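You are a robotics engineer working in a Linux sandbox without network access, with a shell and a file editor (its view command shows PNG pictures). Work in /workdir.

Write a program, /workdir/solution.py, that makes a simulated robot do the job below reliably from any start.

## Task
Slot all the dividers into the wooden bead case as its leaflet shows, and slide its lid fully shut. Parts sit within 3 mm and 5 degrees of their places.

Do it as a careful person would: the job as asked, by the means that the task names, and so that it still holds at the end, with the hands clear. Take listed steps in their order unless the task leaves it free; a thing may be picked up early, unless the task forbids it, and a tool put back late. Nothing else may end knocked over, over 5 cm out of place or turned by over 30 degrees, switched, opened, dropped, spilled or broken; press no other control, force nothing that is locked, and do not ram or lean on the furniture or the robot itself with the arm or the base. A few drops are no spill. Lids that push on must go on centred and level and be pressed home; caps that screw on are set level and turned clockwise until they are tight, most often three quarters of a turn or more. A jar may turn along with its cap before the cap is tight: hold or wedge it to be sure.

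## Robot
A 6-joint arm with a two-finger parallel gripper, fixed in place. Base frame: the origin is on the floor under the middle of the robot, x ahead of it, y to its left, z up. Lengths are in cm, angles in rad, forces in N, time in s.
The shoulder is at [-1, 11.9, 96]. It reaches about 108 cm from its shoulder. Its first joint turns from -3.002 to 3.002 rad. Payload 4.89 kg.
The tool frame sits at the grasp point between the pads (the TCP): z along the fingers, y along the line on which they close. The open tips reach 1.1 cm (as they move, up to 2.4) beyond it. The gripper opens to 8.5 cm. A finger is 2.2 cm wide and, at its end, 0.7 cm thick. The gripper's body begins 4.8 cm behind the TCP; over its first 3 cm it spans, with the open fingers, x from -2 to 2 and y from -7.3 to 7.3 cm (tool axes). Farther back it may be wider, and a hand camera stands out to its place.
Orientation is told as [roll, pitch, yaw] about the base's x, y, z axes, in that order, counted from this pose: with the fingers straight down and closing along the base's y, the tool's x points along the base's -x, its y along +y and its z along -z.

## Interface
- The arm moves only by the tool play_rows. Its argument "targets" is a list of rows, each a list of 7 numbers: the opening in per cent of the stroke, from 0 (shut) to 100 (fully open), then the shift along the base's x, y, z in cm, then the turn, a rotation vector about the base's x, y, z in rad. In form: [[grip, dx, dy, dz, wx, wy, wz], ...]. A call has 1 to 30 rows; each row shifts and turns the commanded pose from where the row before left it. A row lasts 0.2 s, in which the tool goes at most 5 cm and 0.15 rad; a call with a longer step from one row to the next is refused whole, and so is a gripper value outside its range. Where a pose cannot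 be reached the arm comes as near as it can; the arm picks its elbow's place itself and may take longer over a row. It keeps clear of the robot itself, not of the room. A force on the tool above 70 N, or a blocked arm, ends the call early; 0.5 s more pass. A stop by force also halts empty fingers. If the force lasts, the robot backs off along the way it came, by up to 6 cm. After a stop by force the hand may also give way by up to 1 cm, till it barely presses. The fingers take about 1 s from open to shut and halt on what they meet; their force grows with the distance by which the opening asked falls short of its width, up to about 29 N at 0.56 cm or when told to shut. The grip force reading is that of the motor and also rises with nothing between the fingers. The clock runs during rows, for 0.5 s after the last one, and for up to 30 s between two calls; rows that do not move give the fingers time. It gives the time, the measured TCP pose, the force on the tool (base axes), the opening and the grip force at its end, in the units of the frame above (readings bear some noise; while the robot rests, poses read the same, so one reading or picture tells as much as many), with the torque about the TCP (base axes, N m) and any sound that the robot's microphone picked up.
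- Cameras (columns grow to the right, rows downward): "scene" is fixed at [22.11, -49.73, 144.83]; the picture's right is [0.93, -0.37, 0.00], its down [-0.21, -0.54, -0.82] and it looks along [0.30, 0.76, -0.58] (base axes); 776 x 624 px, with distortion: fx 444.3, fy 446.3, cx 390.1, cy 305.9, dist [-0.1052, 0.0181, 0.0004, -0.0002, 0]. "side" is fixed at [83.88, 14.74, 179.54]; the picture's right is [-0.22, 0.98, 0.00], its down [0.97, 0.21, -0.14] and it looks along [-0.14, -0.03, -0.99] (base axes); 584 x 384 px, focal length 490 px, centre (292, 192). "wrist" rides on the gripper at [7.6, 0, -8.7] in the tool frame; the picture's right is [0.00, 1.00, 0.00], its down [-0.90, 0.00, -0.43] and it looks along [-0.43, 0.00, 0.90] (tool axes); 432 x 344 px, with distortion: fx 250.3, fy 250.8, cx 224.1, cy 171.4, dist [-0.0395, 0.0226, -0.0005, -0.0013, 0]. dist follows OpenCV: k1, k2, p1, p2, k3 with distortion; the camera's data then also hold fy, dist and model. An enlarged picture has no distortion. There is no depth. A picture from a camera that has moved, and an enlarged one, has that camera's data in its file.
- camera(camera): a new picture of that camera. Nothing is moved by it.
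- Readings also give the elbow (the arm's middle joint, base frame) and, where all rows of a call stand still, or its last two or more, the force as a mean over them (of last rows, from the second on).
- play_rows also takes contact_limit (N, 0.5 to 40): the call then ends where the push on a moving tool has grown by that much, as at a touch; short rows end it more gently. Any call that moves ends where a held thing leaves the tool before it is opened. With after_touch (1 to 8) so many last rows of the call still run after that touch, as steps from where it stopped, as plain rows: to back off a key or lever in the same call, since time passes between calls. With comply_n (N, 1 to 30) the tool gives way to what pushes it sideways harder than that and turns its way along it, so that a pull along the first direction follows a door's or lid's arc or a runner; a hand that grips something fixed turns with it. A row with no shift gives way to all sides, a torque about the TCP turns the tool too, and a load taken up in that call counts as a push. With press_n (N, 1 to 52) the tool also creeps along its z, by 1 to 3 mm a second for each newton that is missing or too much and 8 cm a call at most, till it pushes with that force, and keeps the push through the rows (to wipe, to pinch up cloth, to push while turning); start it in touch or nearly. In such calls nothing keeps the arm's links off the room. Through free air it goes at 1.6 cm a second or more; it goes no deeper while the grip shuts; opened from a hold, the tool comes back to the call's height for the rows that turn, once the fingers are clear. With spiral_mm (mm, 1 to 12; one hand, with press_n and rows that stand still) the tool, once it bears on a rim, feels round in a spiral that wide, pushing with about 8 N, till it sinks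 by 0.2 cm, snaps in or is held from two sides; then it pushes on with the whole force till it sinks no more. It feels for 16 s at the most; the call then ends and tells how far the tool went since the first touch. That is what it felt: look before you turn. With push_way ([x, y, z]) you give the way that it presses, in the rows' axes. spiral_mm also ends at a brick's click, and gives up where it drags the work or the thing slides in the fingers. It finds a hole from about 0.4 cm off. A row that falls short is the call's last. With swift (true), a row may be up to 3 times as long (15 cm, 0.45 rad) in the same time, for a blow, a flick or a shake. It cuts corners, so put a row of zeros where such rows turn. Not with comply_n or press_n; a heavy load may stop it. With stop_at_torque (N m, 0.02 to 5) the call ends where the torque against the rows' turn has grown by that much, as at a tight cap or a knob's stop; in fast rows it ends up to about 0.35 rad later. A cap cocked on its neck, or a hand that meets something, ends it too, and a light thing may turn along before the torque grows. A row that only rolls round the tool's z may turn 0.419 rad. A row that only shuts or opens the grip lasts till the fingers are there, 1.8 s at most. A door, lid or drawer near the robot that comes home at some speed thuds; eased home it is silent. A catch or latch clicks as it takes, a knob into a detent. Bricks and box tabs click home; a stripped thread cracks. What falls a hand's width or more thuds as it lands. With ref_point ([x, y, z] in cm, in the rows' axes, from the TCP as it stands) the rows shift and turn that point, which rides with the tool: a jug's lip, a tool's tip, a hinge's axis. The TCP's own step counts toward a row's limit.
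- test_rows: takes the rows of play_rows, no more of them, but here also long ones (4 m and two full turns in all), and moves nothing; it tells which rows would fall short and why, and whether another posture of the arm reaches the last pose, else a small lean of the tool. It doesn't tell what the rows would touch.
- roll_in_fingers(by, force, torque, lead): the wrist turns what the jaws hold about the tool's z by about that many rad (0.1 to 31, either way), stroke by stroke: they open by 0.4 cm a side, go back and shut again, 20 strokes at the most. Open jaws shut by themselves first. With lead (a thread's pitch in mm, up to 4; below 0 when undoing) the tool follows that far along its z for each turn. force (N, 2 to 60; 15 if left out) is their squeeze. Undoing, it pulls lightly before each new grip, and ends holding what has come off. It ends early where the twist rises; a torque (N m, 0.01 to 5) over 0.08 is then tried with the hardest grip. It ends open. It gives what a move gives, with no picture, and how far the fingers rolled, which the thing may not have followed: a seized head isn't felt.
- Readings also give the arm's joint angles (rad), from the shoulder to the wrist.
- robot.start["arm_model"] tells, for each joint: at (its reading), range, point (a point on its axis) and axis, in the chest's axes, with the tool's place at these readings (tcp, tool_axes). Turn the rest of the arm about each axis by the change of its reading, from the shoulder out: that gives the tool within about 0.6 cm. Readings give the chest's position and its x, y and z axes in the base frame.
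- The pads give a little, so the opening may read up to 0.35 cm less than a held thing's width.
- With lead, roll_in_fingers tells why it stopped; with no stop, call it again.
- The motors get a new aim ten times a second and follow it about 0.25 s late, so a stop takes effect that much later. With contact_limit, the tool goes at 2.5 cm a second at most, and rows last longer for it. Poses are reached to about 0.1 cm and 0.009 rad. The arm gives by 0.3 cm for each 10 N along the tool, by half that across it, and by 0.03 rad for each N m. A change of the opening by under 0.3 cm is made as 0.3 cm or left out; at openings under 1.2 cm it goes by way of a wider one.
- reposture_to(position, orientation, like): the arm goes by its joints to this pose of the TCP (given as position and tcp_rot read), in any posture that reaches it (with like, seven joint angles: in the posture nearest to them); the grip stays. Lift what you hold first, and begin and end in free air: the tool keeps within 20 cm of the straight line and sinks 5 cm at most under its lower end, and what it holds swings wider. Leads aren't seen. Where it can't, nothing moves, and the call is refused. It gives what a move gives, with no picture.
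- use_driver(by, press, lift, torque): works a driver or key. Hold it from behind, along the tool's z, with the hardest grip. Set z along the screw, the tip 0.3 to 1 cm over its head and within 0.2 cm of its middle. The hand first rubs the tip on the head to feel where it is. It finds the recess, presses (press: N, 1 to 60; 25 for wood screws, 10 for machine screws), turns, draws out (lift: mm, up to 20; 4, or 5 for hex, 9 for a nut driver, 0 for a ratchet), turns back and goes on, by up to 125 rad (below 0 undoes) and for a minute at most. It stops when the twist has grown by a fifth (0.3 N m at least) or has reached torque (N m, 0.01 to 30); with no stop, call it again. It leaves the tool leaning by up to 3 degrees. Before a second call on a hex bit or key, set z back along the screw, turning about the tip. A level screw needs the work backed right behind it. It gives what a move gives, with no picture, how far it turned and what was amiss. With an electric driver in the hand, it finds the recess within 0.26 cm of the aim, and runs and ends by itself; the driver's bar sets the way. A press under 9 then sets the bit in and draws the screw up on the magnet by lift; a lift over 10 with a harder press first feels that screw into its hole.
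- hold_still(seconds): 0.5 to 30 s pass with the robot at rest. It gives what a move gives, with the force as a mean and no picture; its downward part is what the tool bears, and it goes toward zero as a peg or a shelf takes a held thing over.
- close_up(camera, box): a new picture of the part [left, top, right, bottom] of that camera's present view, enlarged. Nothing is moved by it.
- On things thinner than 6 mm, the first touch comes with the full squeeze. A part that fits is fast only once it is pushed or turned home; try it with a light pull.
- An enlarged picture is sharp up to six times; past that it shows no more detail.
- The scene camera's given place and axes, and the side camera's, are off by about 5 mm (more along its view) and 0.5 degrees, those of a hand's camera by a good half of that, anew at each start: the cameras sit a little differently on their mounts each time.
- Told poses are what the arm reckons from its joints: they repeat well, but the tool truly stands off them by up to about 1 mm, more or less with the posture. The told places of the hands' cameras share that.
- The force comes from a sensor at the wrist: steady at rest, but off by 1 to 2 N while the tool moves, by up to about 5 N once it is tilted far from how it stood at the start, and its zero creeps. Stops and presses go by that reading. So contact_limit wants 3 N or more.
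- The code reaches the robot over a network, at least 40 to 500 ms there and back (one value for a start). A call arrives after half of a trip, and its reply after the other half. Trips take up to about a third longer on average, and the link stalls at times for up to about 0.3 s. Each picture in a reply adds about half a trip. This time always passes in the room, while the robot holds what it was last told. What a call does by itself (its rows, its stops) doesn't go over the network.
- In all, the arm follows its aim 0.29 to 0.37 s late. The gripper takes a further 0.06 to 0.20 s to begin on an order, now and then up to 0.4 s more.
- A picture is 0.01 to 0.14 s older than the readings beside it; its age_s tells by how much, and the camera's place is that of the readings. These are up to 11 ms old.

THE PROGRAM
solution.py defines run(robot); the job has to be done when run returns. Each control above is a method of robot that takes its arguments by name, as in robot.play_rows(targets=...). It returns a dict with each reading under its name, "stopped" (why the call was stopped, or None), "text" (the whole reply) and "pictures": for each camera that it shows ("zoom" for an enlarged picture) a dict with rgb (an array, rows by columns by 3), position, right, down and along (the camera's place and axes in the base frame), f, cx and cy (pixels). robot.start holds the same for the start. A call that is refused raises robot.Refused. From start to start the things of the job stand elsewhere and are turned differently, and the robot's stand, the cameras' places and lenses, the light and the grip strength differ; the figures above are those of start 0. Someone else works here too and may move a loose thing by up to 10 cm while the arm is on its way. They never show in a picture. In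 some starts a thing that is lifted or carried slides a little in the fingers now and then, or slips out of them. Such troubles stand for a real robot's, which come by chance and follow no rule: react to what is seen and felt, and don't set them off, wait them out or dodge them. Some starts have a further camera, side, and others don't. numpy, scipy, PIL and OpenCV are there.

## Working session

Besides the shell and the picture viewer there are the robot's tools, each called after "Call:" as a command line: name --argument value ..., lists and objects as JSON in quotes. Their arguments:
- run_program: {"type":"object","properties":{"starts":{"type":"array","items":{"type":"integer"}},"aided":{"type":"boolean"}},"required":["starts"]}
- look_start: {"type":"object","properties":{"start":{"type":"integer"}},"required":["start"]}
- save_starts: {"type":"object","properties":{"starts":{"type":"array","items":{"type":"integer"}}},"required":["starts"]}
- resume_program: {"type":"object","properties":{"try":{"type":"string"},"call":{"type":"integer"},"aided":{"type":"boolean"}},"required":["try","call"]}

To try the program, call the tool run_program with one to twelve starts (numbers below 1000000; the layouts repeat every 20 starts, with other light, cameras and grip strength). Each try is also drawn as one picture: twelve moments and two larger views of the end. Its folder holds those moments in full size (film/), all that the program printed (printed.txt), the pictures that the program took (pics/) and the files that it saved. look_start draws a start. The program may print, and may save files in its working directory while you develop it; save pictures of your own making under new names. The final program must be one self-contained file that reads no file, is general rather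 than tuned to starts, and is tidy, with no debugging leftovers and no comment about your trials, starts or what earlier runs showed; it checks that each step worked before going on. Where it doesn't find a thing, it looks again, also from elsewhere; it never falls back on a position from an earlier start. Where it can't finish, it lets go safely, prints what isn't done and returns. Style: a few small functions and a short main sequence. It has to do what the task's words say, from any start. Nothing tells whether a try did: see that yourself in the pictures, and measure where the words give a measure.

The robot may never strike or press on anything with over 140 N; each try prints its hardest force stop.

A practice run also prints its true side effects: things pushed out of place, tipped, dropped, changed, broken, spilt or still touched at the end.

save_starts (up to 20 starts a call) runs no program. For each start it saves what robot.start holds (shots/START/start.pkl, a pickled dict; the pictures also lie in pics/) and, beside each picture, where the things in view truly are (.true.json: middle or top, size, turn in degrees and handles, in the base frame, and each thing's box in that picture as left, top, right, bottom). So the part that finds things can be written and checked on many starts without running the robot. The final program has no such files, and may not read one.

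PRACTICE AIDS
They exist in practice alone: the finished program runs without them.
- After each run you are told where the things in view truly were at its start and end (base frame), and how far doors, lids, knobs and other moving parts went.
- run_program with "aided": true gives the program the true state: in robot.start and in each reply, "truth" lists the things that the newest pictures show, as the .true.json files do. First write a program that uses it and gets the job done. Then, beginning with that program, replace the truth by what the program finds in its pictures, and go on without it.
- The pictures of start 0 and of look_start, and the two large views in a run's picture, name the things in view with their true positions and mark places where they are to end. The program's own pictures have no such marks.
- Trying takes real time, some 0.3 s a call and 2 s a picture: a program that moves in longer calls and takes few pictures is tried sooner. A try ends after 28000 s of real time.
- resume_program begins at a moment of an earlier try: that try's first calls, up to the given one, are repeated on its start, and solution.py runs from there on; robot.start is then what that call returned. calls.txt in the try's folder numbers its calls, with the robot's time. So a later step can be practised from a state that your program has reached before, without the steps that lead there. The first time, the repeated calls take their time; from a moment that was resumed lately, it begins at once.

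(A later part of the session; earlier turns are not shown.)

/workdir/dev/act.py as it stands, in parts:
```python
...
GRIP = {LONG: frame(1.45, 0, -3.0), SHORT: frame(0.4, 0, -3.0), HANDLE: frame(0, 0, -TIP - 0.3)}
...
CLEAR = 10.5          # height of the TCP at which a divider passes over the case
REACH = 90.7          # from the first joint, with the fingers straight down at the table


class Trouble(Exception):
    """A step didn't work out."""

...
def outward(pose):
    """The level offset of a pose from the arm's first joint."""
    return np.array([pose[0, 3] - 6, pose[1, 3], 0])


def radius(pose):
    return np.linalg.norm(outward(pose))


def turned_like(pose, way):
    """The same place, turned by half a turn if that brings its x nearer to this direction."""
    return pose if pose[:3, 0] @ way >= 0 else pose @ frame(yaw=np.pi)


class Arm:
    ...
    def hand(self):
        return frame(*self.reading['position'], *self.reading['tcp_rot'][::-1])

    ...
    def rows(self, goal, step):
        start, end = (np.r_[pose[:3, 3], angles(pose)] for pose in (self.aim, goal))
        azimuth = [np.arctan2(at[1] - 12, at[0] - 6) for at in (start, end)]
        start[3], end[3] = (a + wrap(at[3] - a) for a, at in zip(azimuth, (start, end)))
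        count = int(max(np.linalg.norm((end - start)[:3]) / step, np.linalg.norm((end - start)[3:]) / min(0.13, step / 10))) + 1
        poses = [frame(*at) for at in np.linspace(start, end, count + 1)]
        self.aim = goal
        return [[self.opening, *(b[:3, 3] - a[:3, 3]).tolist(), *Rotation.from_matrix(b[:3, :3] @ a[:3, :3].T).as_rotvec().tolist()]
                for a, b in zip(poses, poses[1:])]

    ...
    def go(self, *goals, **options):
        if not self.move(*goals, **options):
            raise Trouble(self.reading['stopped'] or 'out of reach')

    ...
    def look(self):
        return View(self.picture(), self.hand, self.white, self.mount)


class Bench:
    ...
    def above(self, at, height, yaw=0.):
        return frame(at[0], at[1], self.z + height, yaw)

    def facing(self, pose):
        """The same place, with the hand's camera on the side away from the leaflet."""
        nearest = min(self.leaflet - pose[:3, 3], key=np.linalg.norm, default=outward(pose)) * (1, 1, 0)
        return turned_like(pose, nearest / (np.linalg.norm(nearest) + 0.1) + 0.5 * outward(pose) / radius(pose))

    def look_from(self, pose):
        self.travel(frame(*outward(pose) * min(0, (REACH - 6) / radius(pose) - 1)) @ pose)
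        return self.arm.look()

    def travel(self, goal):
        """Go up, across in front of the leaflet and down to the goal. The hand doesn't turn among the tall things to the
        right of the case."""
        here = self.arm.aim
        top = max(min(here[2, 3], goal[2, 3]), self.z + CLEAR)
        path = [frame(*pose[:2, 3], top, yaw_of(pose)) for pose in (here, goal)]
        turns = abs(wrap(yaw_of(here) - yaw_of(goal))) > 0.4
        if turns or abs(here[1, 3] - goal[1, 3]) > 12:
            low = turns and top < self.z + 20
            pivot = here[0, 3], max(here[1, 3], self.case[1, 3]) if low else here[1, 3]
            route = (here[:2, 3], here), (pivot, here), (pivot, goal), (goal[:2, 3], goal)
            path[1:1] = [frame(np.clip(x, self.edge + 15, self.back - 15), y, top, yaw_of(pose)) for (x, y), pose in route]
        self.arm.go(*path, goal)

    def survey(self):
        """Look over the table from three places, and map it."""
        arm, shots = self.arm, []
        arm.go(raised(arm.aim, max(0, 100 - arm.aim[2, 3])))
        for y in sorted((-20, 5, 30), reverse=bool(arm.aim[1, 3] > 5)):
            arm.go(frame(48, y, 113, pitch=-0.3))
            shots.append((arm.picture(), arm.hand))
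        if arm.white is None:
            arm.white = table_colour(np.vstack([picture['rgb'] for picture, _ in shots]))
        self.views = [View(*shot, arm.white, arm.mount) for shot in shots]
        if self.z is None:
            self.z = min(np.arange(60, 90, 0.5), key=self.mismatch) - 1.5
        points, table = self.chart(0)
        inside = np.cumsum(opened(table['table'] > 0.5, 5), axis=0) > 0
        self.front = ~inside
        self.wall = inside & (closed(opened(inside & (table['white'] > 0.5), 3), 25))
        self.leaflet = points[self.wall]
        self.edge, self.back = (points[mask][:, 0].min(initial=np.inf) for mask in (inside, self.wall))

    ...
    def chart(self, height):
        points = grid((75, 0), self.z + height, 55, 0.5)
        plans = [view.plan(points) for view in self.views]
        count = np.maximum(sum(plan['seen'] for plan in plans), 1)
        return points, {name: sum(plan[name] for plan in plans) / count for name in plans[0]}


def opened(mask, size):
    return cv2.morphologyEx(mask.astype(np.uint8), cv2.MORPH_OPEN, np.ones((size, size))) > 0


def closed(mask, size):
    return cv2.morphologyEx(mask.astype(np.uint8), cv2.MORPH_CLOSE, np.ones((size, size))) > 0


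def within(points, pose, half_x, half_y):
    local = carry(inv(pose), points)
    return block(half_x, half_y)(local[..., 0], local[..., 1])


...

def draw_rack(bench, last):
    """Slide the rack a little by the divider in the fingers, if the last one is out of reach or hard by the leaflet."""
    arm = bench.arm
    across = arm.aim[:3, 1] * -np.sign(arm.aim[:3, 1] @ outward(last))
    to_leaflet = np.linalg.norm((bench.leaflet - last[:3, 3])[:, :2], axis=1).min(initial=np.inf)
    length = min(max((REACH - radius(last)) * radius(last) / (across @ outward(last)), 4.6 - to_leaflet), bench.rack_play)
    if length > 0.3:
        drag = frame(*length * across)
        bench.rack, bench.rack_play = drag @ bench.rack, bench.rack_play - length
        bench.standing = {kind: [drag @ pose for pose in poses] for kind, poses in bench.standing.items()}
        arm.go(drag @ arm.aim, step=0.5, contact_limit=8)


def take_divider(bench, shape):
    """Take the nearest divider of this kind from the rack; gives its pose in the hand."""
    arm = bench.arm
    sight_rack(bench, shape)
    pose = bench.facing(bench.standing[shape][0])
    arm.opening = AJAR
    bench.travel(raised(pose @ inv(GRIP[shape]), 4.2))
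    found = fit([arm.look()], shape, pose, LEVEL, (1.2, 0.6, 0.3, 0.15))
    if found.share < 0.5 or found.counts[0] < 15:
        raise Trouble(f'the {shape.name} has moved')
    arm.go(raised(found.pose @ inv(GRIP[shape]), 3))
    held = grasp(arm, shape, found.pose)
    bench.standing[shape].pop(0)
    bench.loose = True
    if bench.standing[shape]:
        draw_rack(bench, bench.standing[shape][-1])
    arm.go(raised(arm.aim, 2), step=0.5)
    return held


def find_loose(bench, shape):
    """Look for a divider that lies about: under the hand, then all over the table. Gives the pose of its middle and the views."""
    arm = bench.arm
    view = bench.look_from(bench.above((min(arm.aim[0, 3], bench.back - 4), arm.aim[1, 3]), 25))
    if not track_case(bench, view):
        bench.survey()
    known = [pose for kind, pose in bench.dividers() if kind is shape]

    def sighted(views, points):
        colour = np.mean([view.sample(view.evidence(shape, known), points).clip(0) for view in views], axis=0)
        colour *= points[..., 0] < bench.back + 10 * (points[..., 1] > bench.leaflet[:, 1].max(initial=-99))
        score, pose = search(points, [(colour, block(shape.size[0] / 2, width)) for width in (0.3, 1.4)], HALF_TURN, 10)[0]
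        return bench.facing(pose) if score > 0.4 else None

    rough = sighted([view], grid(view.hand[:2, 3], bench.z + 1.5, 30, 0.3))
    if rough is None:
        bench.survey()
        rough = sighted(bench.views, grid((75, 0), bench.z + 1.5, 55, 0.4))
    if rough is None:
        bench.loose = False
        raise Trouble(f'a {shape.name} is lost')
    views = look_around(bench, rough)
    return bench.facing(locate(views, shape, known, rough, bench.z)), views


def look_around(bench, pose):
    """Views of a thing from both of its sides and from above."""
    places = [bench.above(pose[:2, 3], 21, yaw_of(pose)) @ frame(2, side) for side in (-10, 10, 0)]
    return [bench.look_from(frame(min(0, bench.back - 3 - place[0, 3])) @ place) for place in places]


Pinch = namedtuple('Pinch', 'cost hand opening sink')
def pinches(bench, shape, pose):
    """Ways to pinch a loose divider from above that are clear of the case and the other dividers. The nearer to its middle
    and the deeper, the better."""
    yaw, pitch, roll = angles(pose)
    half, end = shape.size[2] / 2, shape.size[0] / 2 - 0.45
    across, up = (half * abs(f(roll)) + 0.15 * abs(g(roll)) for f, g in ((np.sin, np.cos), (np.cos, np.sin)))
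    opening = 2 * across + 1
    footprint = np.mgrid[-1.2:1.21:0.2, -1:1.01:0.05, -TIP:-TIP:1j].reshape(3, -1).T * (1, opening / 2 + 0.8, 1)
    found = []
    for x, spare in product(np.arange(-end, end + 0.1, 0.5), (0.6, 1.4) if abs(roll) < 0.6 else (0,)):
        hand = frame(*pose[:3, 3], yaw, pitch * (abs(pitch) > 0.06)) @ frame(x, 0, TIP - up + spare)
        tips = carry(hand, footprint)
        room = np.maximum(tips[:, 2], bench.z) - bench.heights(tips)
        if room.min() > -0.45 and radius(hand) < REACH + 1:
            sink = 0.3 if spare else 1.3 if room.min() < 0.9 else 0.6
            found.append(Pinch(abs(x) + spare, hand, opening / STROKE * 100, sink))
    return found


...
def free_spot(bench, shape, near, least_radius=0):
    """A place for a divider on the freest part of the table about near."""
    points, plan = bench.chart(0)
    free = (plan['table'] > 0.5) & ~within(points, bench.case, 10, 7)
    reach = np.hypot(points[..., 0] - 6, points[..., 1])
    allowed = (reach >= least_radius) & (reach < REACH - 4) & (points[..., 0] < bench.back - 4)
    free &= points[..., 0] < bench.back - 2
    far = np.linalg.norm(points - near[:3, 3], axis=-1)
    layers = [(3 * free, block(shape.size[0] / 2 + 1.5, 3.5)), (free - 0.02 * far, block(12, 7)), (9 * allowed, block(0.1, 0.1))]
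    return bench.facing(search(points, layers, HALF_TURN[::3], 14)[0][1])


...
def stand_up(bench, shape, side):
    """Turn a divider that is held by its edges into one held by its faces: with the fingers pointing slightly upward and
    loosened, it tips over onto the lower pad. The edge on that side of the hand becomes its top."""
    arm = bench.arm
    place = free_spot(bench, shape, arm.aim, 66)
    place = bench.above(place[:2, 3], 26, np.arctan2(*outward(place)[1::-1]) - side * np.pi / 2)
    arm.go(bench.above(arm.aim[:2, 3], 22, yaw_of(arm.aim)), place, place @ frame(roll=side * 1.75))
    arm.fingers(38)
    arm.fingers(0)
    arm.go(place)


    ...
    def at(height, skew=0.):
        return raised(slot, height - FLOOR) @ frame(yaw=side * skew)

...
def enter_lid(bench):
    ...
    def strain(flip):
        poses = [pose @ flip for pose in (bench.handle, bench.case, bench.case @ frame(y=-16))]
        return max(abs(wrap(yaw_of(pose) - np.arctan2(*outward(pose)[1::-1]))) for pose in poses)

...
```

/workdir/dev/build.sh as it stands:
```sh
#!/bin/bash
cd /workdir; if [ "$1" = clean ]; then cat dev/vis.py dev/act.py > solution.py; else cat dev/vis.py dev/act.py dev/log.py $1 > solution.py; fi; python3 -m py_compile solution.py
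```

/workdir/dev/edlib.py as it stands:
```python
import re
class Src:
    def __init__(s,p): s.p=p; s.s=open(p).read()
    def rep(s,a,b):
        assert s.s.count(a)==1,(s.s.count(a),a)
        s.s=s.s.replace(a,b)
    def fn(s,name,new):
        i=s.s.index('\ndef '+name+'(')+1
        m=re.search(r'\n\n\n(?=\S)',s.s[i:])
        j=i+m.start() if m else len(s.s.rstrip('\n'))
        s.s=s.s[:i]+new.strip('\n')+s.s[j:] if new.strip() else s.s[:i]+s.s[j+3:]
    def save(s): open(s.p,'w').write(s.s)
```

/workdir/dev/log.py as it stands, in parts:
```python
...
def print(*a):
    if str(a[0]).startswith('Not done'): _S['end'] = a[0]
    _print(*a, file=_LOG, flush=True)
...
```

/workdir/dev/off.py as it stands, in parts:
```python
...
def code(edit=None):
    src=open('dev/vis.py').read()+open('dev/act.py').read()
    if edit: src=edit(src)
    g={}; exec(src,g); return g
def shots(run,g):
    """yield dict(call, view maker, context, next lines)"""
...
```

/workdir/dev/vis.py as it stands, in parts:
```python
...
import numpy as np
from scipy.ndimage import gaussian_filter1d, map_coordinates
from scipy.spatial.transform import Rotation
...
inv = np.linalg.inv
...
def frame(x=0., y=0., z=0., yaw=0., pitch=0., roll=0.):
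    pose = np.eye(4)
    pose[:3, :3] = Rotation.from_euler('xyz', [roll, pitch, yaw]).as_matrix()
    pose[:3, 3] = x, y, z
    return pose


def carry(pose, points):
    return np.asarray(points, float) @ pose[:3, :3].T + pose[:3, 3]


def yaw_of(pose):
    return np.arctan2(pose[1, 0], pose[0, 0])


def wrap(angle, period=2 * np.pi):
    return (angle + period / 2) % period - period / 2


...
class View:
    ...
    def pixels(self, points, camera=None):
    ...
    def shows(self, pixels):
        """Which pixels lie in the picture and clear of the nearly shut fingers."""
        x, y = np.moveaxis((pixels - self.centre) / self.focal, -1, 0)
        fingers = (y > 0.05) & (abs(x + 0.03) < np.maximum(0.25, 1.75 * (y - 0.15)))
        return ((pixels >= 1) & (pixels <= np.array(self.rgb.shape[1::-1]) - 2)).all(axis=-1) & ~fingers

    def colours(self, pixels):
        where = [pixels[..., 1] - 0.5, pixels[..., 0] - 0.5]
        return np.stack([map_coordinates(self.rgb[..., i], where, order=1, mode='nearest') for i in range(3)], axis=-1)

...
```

View /tmp/m.png

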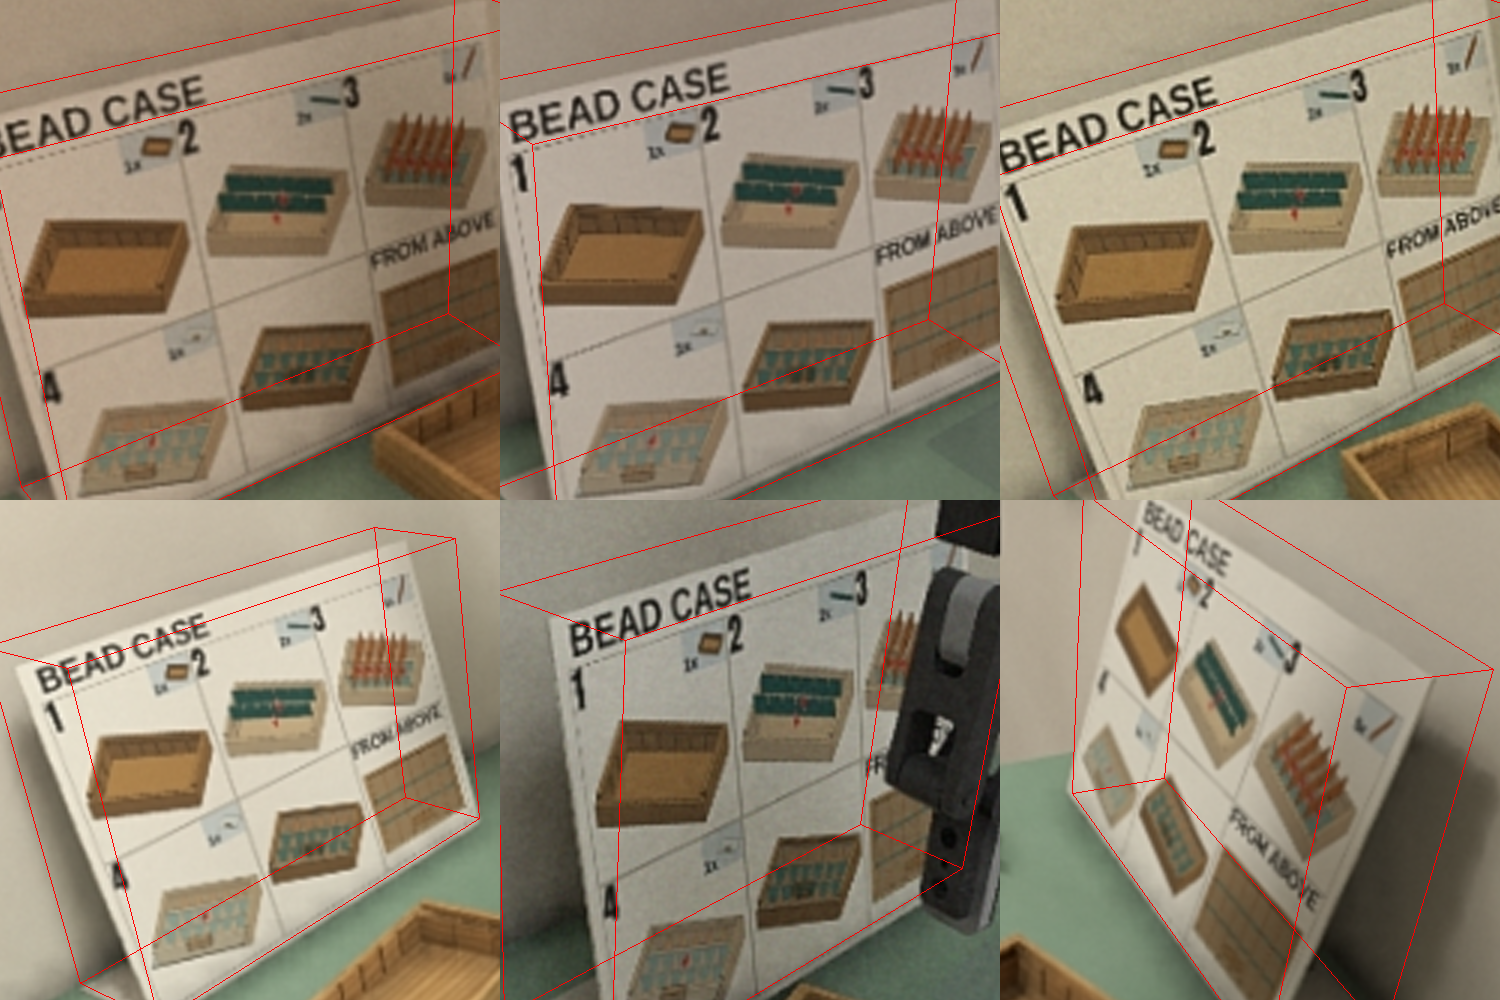

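```bash
cd /workdir; cat > /tmp/e4.py <<'EOF'
import sys; sys.path.insert(0,'dev')
from edlib import Src
s=Src('dev/act.py')
s.rep('''REACH = 90.7          # from the first joint, with the fingers straight down at the table
''','''REACH = 90.7          # from the first joint, with the fingers straight down at the table
HAND_OUTLINE = [(x, side * y, 7) for x, y in ((-10, 2), (-2, 7), (2, 7), (6, 2)) for side in (1, -1)]
WRIST_OUTLINE = [(-4.2, y, 19) for y in (-18, -12, -6)]    # from the TCP, with x along the arm
LEAFLET_HEIGHT, LEAFLET_LEAN = 30, 0.2
''')
s.rep('''    def look_from(self, pose):
        self.travel(frame(*outward(pose) * min(0, (REACH - 6) / radius(pose) - 1)) @ pose)
        return self.arm.look()
''','''    def intrusion(self, hand):
        """How far the hand or the wrist would reach into the leaflet."""
        along_arm = frame(*hand[:3, 3], azimuth(hand) - np.arcsin(13.4 / radius(hand)))
        offsets = np.vstack([carry(hand, HAND_OUTLINE), carry(along_arm, WRIST_OUTLINE)])[:, None] - self.leaflet
        x, y, z = np.moveaxis(offsets, -1, 0)
        return (x - LEAFLET_LEAN * z)[(abs(y) < 1) & (z < LEAFLET_HEIGHT)].max(initial=-np.inf)

    def look_from(self, pose):
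        """A view from this pose, or from as near to it as the arm's reach and the leaflet allow."""
        pose = frame(*outward(pose) * min(0, (REACH - 6) / radius(pose) - 1)) @ pose
        self.travel(frame(-max(0, self.intrusion(pose) + 2)) @ pose)
        return self.arm.look()
''')
s.rep('''def turned_like(''','''def azimuth(pose):
    return np.arctan2(*outward(pose)[1::-1])


def turned_like(''')
s.rep("np.arctan2(*outward(place)[1::-1]) - side","azimuth(place) - side")
s.rep("np.arctan2(*outward(pose)[1::-1]))) for pose","azimuth(pose))) for pose")
s.rep('''        azimuth = [np.arctan2(at[1] - 12, at[0] - 6) for at in (start, end)]
        start[3], end[3] = (a + wrap(at[3] - a) for a, at in zip(azimuth, (start, end)))
''','''        for at in start, end:
            untwisted = np.arctan2(at[1] - 12, at[0] - 6)
            at[3] = untwisted + wrap(at[3] - untwisted)
''')
s.rep('''        path = [frame(*pose[:2, 3], top, yaw_of(pose)) for pose in (here, goal)]
''','''        path = [frame(*pose[:2, 3], max(top, pose[2, 3]), yaw_of(pose)) for pose in (here, goal)]
''')
s.fn('draw_rack','''
def draw_rack(bench, shape):
    """Slide the rack a little by the divider in the fingers, if the last of its kind is out of reach or behind the leaflet."""
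    arm, last = bench.arm, bench.facing(bench.standing[shape][-1])
    across = arm.aim[:3, 1] * -np.sign(arm.aim[:3, 1] @ outward(last))
    for_reach = (REACH - radius(last)) * radius(last) / (across @ outward(last))
    length = min(max(for_reach, bench.intrusion(last @ inv(GRIP[shape])) + 1), bench.rack_play)
    if length > 0.3:
        drag = frame(*length * across)
        bench.rack, bench.rack_play = drag @ bench.rack, bench.rack_play - length
        bench.standing = {kind: [drag @ pose for pose in poses] for kind, poses in bench.standing.items()}
        arm.go(drag @ arm.aim, step=0.5, contact_limit=8)
''')
s.rep("draw_rack(bench, bench.standing[shape][-1])","draw_rack(bench, shape)")
s.rep("bench.above((min(arm.aim[0, 3], bench.back - 4), arm.aim[1, 3]), 25)","bench.above(arm.aim[:2, 3], 25)")
s.rep('''    places = [bench.above(pose[:2, 3], 21, yaw_of(pose)) @ frame(2, side) for side in (-10, 10, 0)]
    return [bench.look_from(frame(min(0, bench.back - 3 - place[0, 3])) @ place) for place in places]
''','''    return [bench.look_from(bench.above(pose[:2, 3], 21, yaw_of(pose)) @ frame(2, side)) for side in (-10, 10, 0)]
''')
s.rep("if room.min() > -0.45 and radius(hand) < REACH + 1:","if room.min() > -0.45 and radius(hand) < REACH + 1 and bench.intrusion(hand) < 2.5:")
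s.rep("found.append(Pinch(abs(x) + spare, hand,","found.append(Pinch(abs(x) + spare + max(0, bench.intrusion(hand)), hand,")
s.rep("(points[..., 0] < bench.back - 4)\n","(points[..., 0] < bench.back - 7)\n")
s.save()
EOF
python3 /tmp/e4.py; dev/build.sh; cat > dev/t11.py <<'EOF'
import sys,re,glob,json; sys.path.insert(0,'dev')
import numpy as np, off
g=off.code(); frame,carry,inv=g['frame'],g['carry'],np.linalg.inv
seen=set()
for run in sorted(glob.glob('runs/01[5-9]*')+glob.glob('runs/02[02]*'),reverse=True):
    k=int(run.split('start')[1])%20
    if k in seen: continue
    try: S=list(off.shots(run,g))
    except ValueError: continue
    seen.add(k)
    class A:
        white=1; mount=None; aim=np.eye(4)
    b=g['Bench'](A); b.z=74.0; b.views=[s['view']() for s in S[:3]]
    points,table=b.chart(0)
    inside = np.cumsum(g['opened'](table['table'] > 0.5, 5), axis=0) > 0
    b.wall = inside & (g['closed'](g['opened'](inside & (table['white'] > 0.5), 3), 25)); b.leaflet=points[b.wall]
    worst={}
    ctx=None
    for l in open(run+'/log.txt'):
        if l.startswith('> '): ctx=l.split()[1]
        r=re.match(r'  (\d+) t[0-9.]+ n\d+ (\[[^]]*\]) (\[[^]]*\])',l)
        if r:
            v=b.intrusion(frame(*eval(r[2]),*eval(r[3])[::-1]))
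            if v>max(-1.5,worst.get(ctx,(-9,))[0]): worst[ctx]=(round(float(v),1),int(r[1]))
    print(k,run[5:],'edge',points[inside][:,0].min(),'back',b.leaflet[:,0].min(),worst)
EOF
python3 dev/t11.py 2>&1 | sort -n
```

```text
0 018_start100 edge 57.0 back 86.5 {}
1 018_start101 edge 57.5 back 82.0 {}
2 018_start102 edge 52.5 back 88.5 {'sight_rack': (-1.1, 230)}
3 018_start103 edge 47.5 back 84.5 {}
4 018_start104 edge 57.5 back 91.5 {}
5 018_start105 edge 57.0 back 86.0 {}
6 018_start106 edge 62.0 back 97.0 {}
7 018_start107 edge 47.5 back 73.0 {'sight_rack': (0.7, 70)}
8 020_start108 edge 44.5 back 77.5 {'sight_rack': (-0.6, 230)}
9 022_start129 edge 52.5 back 85.0 {'sight_rack': (0.2, 213)}
10 019_start110 edge 47.5 back 84.5 {}
11 020_start111 edge 57.0 back 83.0 {}
12 019_start112 edge 47.5 back 82.5 {}
13 019_start113 edge 44.0 back 64.5 {'sight_handle': (-1.4, 356)}
14 020_start114 edge 48.0 back 73.0 {}
15 022_start135 edge 47.5 back 76.0 {'sight_rack': (3.3, 261)}
16 020_start116 edge 48.0 back 73.0 {}
17 020_start117 edge 44.5 back 66.0 {}
```

```bash
cd /workdir; cat > dev/t12.py <<'EOF'
import sys,re,glob,json,pickle; sys.path.insert(0,'dev')
import numpy as np, off, cv2
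from PIL import Image
g=off.code(); frame,carry,inv=g['frame'],g['carry'],np.linalg.inv
seen=set(); ims=[]
for run in sorted(glob.glob('runs/01[5-9]*')+glob.glob('runs/02[02]*'),reverse=True):
    k=int(run.split('start')[1])%20
    if k in seen or k not in (0,7,13,14,16,17): continue
    try: S=list(off.shots(run,g))
    except ValueError: continue
    seen.add(k)
    class A:
        white=1; mount=None; aim=np.eye(4)
    b=g['Bench'](A); b.z=74.0; b.views=[s['view']() for s in S[:3]]
    points,table=b.chart(0)
    inside = np.cumsum(g['opened'](table['table'] > 0.5, 5), axis=0) > 0
    b.wall = inside & (g['closed'](g['opened'](inside & (table['white'] > 0.5), 3), 25)); b.leaflet=points[b.wall]
    v=b.views[1]; rgb=np.clip(v.colours(v.pixels(points))*1.2,0,255)*v.shows(v.pixels(points))[...,None]
    im=cv2.resize(rgb.astype(np.uint8),None,fx=2,fy=2,interpolation=cv2.INTER_NEAREST)
    for m,c in ((b.wall,(255,0,0)),(inside & (table['white'] > 0.5),(0,0,255))):
        m=cv2.resize(m.astype(np.uint8),None,fx=2,fy=2,interpolation=cv2.INTER_NEAREST)
        im[(m>0)&(cv2.erode(m,np.ones((3,3)))==0)]=c
    im=np.ascontiguousarray(im[::-1,::-1]); cv2.putText(im,str(k),(5,30),0,1,(255,255,0),2); ims.append(im)
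Image.fromarray(np.vstack([np.hstack(ims[:3]),np.hstack(ims[3:6])])).save('/tmp/m.png')
EOF
python3 dev/t12.py
```

```text
(no output)
```

View /tmp/m.png

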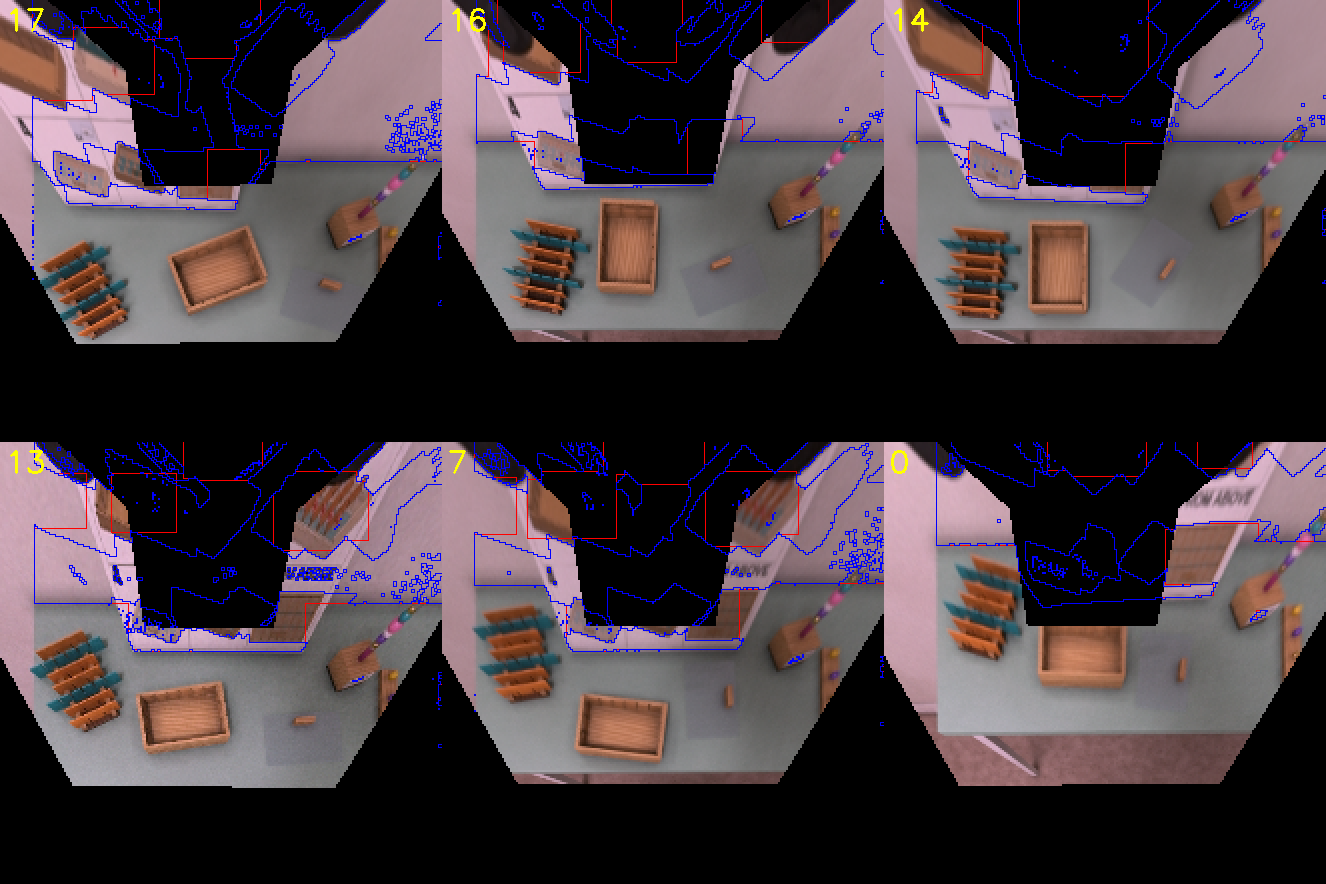

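```bash
cd /workdir; cat > /tmp/e5.py <<'EOF'
import sys; sys.path.insert(0,'dev')
from edlib import Src
s=Src('dev/act.py')
s.rep("self.wall = inside & (closed(opened(inside & (table['white'] > 0.5), 3), 25))","self.wall = inside & closed(large_parts(opened(inside & (table['white'] > 0.5), 3), 100), 25)")
s.rep('''def within(points''','''def large_parts(mask, area):
    labels = label(mask)[0]
    return mask & (np.bincount(labels.ravel())[labels] > area)


def within(points''')
s.save()
s=Src('dev/vis.py')
s.rep("gaussian_filter1d, map_coordinates","gaussian_filter1d, label, map_coordinates")
s.save()
s=Src('dev/t11.py')
s.rep("g['opened'](inside & (table['white'] > 0.5), 3)","g['large_parts'](g['opened'](inside & (table['white'] > 0.5), 3),100)")
s.save()
EOF
python3 /tmp/e5.py; python3 dev/t11.py 2>&1 | sort -n; dev/build.sh dev/inj.py; cat dev/inj.py; sed -i 's/1.0/0.5/' dev/inj.py; dev/build.sh dev/inj.py
```

```text
0 018_start100 edge 57.0 back 89.0 {}
1 018_start101 edge 57.5 back 89.0 {}
2 018_start102 edge 52.5 back 88.5 {'sight_rack': (-1.1, 230)}
3 018_start103 edge 47.5 back 84.5 {}
4 018_start104 edge 57.5 back 91.5 {}
5 018_start105 edge 57.0 back 90.0 {}
6 018_start106 edge 62.0 back 97.0 {}
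7 018_start107 edge 47.5 back 78.0 {'sight_rack': (0.7, 70)}
8 020_start108 edge 44.5 back 77.5 {'sight_rack': (-0.6, 230)}
9 022_start129 edge 52.5 back 85.0 {'sight_rack': (0.2, 213)}
10 019_start110 edge 47.5 back 84.5 {}
11 020_start111 edge 57.0 back 93.0 {}
12 019_start112 edge 47.5 back 82.5 {}
13 019_start113 edge 44.0 back 78.0 {'sight_handle': (-1.4, 356)}
14 020_start114 edge 48.0 back 79.5 {}
15 022_start135 edge 47.5 back 76.0 {'sight_rack': (3.3, 261)}
16 020_start116 edge 48.0 back 83.0 {}
17 020_start117 edge 44.5 back 78.0 {}
_INJECT['take_divider'] = 1.0
```

Call:
run_program --starts '[155,149,147,157,153,142]' --aided true

```text
start 155: the program ran to its end; ended at 1120 s after 505 calls; force stops 0; side effects: none; picture: runs/023_start155/film.png
truly, at the start (base frame, cm): wooden bead case middle [61.7, 9.2, 76.1], turned -158.0 degrees; long divider middle [71.5, 34.2, 76.0], turned -91.0 degrees; long divider middle [80.5, 34.1, 76.0], turned -91.0 degrees; short divider middle [65.5, 34.3, 76.0], turned -91.0 degrees; short divider middle [68.5, 34.3, 76.0], turned -91.0 degrees; short divider middle [74.5, 34.2, 76.0], turned -91.0 degrees; short divider middle [77.5, 34.1, 76.0], turned -91.0 degrees; short divider middle [83.5, 34.0, 76.0], turned -91.0 degrees; sliding lid middle [62.8, -12.1, 74.9], turned 12.0 degrees
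truly, at the end (base frame, cm): wooden bead case middle [61.8, 9.1, 76.1], turned -159.0 degrees; long divider middle [62.5, 7.3, 75.8], turned 21.0 degrees; long divider middle [61.1, 10.8, 75.8], turned 21.0 degrees; short divider middle [67.2, 11.2, 75.8], turned -69.0 degrees; short divider middle [56.4, 6.9, 75.8], turned -69.0 degrees; short divider middle [60.9, -7.0, 74.4], turned 12.0 degrees; short divider middle [73.5, 34.3, 76.0], turned -92.0 degrees; short divider middle [79.5, 34.1, 76.0], turned -92.0 degrees; sliding lid middle [62.7, -11.6, 74.9], turned 12.0 degrees; case leaflet middle [83.0, 1.0, 88.9], turned -83.0 degrees; sample stand middle [77.1, -30.5, 82.3], turned -70.0 degrees; pin board middle [67.9, -41.0, 74.7], turned -90.0 degrees; purple round bead middle [70.5, -41.0, 75.7], turned -90.0 degrees; yellow round bead middle [75.7, -41.0, 75.7], turned -90.0 degrees
Not done: 3 dividers aren't in, and the lid isn't shut (the short divider isn't held upright).
31 troubles

start 149: the program ran to its end; ended at 803 s after 400 calls; force stops 0; side effects: none; picture: runs/023_start149/film.png
truly, at the start (base frame, cm): wooden bead case middle [70.3, -6.6, 76.1], turned 51.0 degrees; long divider middle [69.1, 19.2, 76.0], turned -91.0 degrees; long divider middle [78.1, 19.1, 76.0], turned -91.0 degrees; short divider middle [63.1, 19.3, 76.0], turned -91.0 degrees; short divider middle [66.1, 19.2, 76.0], turned -91.0 degrees; short divider middle [72.1, 19.1, 76.0], turned -91.0 degrees; short divider middle [75.1, 19.1, 76.0], turned -91.0 degrees; short divider middle [81.1, 19.0, 76.0], turned -91.0 degrees; sliding lid middle [66.9, -29.4, 74.9], turned -171.0 degrees; pink melon bead middle [65.1,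 -56.0, 75.8], turned -90.0 degrees; gold spacer bead middle [70.3, -56.0, 75.4], turned -90.0 degrees; sample stand middle [82.1, -45.5, 82.3], turned -70.0 degrees; pin board middle [72.9, -56.0, 74.7], turned -90.0 degrees; purple round bead middle [75.5, -56.0, 75.7], turned -90.0 degrees; yellow round bead middle [80.7, -56.0, 75.7], turned -90.0 degrees; end knob middle [64.1, -69.0, 74.8], turned 90.0 degrees
truly, at the end (base frame, cm): wooden bead case middle [66.1, -6.4, 76.1], turned 21.0 degrees; long divider middle [65.4, -4.6, 75.8], turned -159.0 degrees; long divider middle [66.8, -8.1, 75.8], turned 21.0 degrees; short divider middle [60.7, -8.5, 75.8], turned 111.0 degrees; short divider middle [71.5, -4.2, 75.8], turned 111.0 degrees; short divider middle [63.4, -7.4, 75.8], turned 111.0 degrees; short divider middle [68.8, -5.3, 75.8], turned -69.0 degrees; short divider middle [66.1, -6.3, 75.8], turned 111.0 degrees; sliding lid middle [66.3, -6.6, 78.2], turned 21.0 degrees; case leaflet middle [89.9, 1.4, 88.9], turned -90.0 degrees; divider rack middle [71.4, 19.1, 74.8], turned -91.0 degrees; sample stand middle [82.1, -45.5, 82.3], turned -70.0 degrees
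FINISHED
9 troubles

start 147: the program ran to its end; ended at 1143 s after 531 calls; force stops 0; side effects: none; picture: runs/023_start147/film.png
truly, at the start (base frame, cm): wooden bead case middle [57.7, 10.0, 76.1], turned 83.0 degrees; long divider middle [73.3, 34.4, 76.0], turned -81.0 degrees; long divider middle [82.2, 35.8, 76.0], turned -81.0 degrees; short divider middle [67.4, 33.4, 76.0], turned -81.0 degrees; short divider middle [70.3, 33.9, 76.0], turned -81.0 degrees; short divider middle [76.2, 34.8, 76.0], turned -81.0 degrees; short divider middle [79.2, 35.3, 76.0], turned -81.0 degrees; short divider middle [85.1, 36.3, 76.0], turned -81.0 degrees; sliding lid middle [65.6, -11.9, 74.9], turned 3.0 degrees; pink melon bead middle [60.1, -41.0, 75.8], turned -90.0 degrees; gold spacer bead middle [65.3, -41.0, 75.4], turned -90.0 degrees; sample stand middle [77.1, -30.5, 82.3], turned -70.0 degrees; pin board middle [67.9, -41.0, 74.7], turned -90.0 degrees; purple round bead middle [70.5, -41.0, 75.7], turned -90.0 degrees; yellow round bead middle [75.7, -41.0, 75.7], turned -90.0 degrees; case leaflet middle [83.2, 2.2, 88.9], turned -90.0 degrees
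truly, at the end (base frame, cm): wooden bead case middle [59.5, 12.8, 76.1], turned 157.0 degrees; long divider middle [58.8, 11.1, 75.8], turned 157.0 degrees; long divider middle [60.3, 14.6, 75.8], turned 157.0 degrees; short divider middle [64.9, 10.5, 75.8], turned 67.0 degrees; short divider middle [54.2, 15.1, 75.8], turned 67.0 degrees; short divider middle [62.2, 11.7, 75.8], turned 67.0 degrees; short divider middle [56.9, 14.0, 75.8], turned 67.0 degrees; short divider middle [59.5, 12.9, 75.8], turned 67.0 degrees; sliding lid middle [59.6, 13.1, 78.2], turned 157.0 degrees; case leaflet middle [83.2, 2.2, 88.9], turned -90.0 degrees; divider rack middle [72.2, 34.2, 74.8], turned -80.0 degrees
FINISHED
19 troubles

start 157: the program ran to its end; ended at 1065 s after 505 calls; force stops 0; side effects: none; picture: runs/023_start157/film.png
truly, at the start (base frame, cm): wooden bead case middle [60.9, 1.3, 76.1], turned -69.0 degrees; long divider middle [54.1, 31.3, 76.0], turned -61.0 degrees; long divider middle [62.0, 35.7, 76.0], turned -61.0 degrees; short divider middle [48.9, 28.4, 76.0], turned -61.0 degrees; short divider middle [51.5, 29.8, 76.0], turned -61.0 degrees; short divider middle [56.7, 32.8, 76.0], turned -61.0 degrees; short divider middle [59.4, 34.2, 76.0], turned -61.0 degrees; short divider middle [64.6, 37.2, 76.0], turned -61.0 degrees; sliding lid middle [54.7, -25.2, 74.9], turned 73.0 degrees; divider rack middle [56.7, 32.8, 74.8], turned -61.0 degrees
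truly, at the end (base frame, cm): wooden bead case middle [61.6, 1.5, 76.1], turned -69.0 degrees; long divider middle [63.4, 2.1, 75.8], turned -69.0 degrees; long divider middle [59.9, 0.8, 75.8], turned -69.0 degrees; short divider middle [59.6, 6.9, 75.8], turned 21.0 degrees; short divider middle [63.7, -4.0, 75.8], turned 21.0 degrees; short divider middle [60.6, 4.2, 75.8], turned 21.0 degrees; short divider middle [62.7, -1.2, 75.8], turned 21.0 degrees; short divider middle [61.7, 1.4, 75.8], turned 21.0 degrees; sliding lid middle [61.4, 1.4, 78.2], turned -69.0 degrees; case leaflet middle [83.2, 17.3, 88.9], turned -92.0 degrees; sample stand middle [72.1, -30.5, 82.3], turned -70.0 degrees; divider rack middle [57.2, 33.0, 74.8], turned -60.0 degrees; pink melon bead middle [55.1, -41.0, 75.8], turned -90.0 degrees; gold spacer bead middle [60.3, -41.0, 75.4], turned -90.0 degrees; purple round bead middle [65.5, -41.0, 75.7], turned -90.0 degrees; pin board middle [62.9, -41.0, 74.7], turned -90.0 degrees
FINISHED
19 troubles

start 153: the program ran to its end; ended at 1765 s after 778 calls; force stops 0; side effects: none; picture: runs/023_start153/film.png
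truly, at the start (base frame, cm): wooden bead case middle [60.1, 9.3, 76.1], turned 99.0 degrees; long divider middle [66.3, 32.8, 76.0], turned -64.0 degrees; long divider middle [74.4, 36.8, 76.0], turned -64.0 degrees; short divider middle [60.9, 30.2, 76.0], turned -64.0 degrees; short divider middle [63.6, 31.5, 76.0], turned -64.0 degrees; short divider middle [69.0, 34.1, 76.0], turned -64.0 degrees; short divider middle [71.7, 35.4, 76.0], turned -64.0 degrees; short divider middle [77.1, 38.1, 76.0], turned -64.0 degrees; sliding lid middle [56.2, -20.3, 74.9], turned 94.0 degrees; sample stand middle [72.1, -30.5, 82.3], turned -70.0 degrees; pink melon bead middle [55.1, -41.0, 75.8], turned -90.0 degrees; gold spacer bead middle [60.3, -41.0, 75.4], turned -90.0 degrees; purple round bead middle [65.5, -41.0, 75.7], turned -90.0 degrees; pin board middle [62.9, -41.0, 74.7], turned -90.0 degrees; yellow round bead middle [70.7, -41.0, 75.7], turned -90.0 degrees; case leaflet middle [82.7, 1.1, 88.9], turned -90.0 degrees
truly, at the end (base frame, cm): wooden bead case middle [53.6, 9.5, 76.1], turned 85.0 degrees; long divider middle [51.7, 9.6, 75.8], turned -96.0 degrees; long divider middle [55.5, 9.3, 75.8], turned -96.0 degrees; short divider middle [53.1, 3.7, 75.8], turned -5.0 degrees; short divider middle [54.2, 15.2, 75.8], turned -6.0 degrees; short divider middle [53.3, 6.6, 75.8], turned -5.0 degrees; short divider middle [53.9, 12.3, 75.8], turned -6.0 degrees; short divider middle [53.6, 9.5, 75.8], turned -6.0 degrees; sliding lid middle [53.9, 9.5, 78.2], turned 85.0 degrees; case leaflet middle [82.7, 1.1, 88.9], turned -90.0 degrees; divider rack middle [69.3, 34.2, 74.8], turned -66.0 degrees
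FINISHED
38 troubles

start 142: the program ran to its end; ended at 978 s after 461 calls; force stops 0; side effects: none; picture: runs/023_start142/film.png
truly, at the start (base frame, cm): wooden bead case middle [67.0, 9.6, 76.1], turned 144.0 degrees; long divider middle [70.9, 33.2, 76.0], turned -95.0 degrees; long divider middle [79.9, 32.4, 76.0], turned -95.0 degrees; short divider middle [64.9, 33.7, 76.0], turned -95.0 degrees; short divider middle [67.9, 33.4, 76.0], turned -95.0 degrees; short divider middle [73.9, 32.9, 76.0], turned -95.0 degrees; short divider middle [76.9, 32.7, 76.0], turned -95.0 degrees; short divider middle [82.9, 32.2, 76.0], turned -95.0 degrees; sliding lid middle [78.7, -14.0, 74.9], turned -81.0 degrees; pink melon bead middle [65.1, -41.0, 75.8], turned -90.0 degrees
truly, at the end (base frame, cm): wooden bead case middle [64.8, 9.4, 76.1], turned 144.0 degrees; long divider middle [63.6, 7.8, 75.8], turned 144.0 degrees; long divider middle [65.9, 10.9, 75.8], turned 144.0 degrees; short divider middle [69.5, 5.9, 75.8], turned -126.0 degrees; short divider middle [60.1, 12.8, 75.8], turned -126.0 degrees; short divider middle [67.1, 7.6, 75.8], turned -126.0 degrees; short divider middle [62.4, 11.1, 75.8], turned -126.0 degrees; short divider middle [64.7, 9.4, 75.8], turned -126.0 degrees; sliding lid middle [64.9, 9.6, 78.2], turned 144.0 degrees; case leaflet middle [93.4, 10.2, 88.9], turned -90.0 degrees; divider rack middle [74.1, 32.9, 74.8], turned -98.0 degrees
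FINISHED
19 troubles
```

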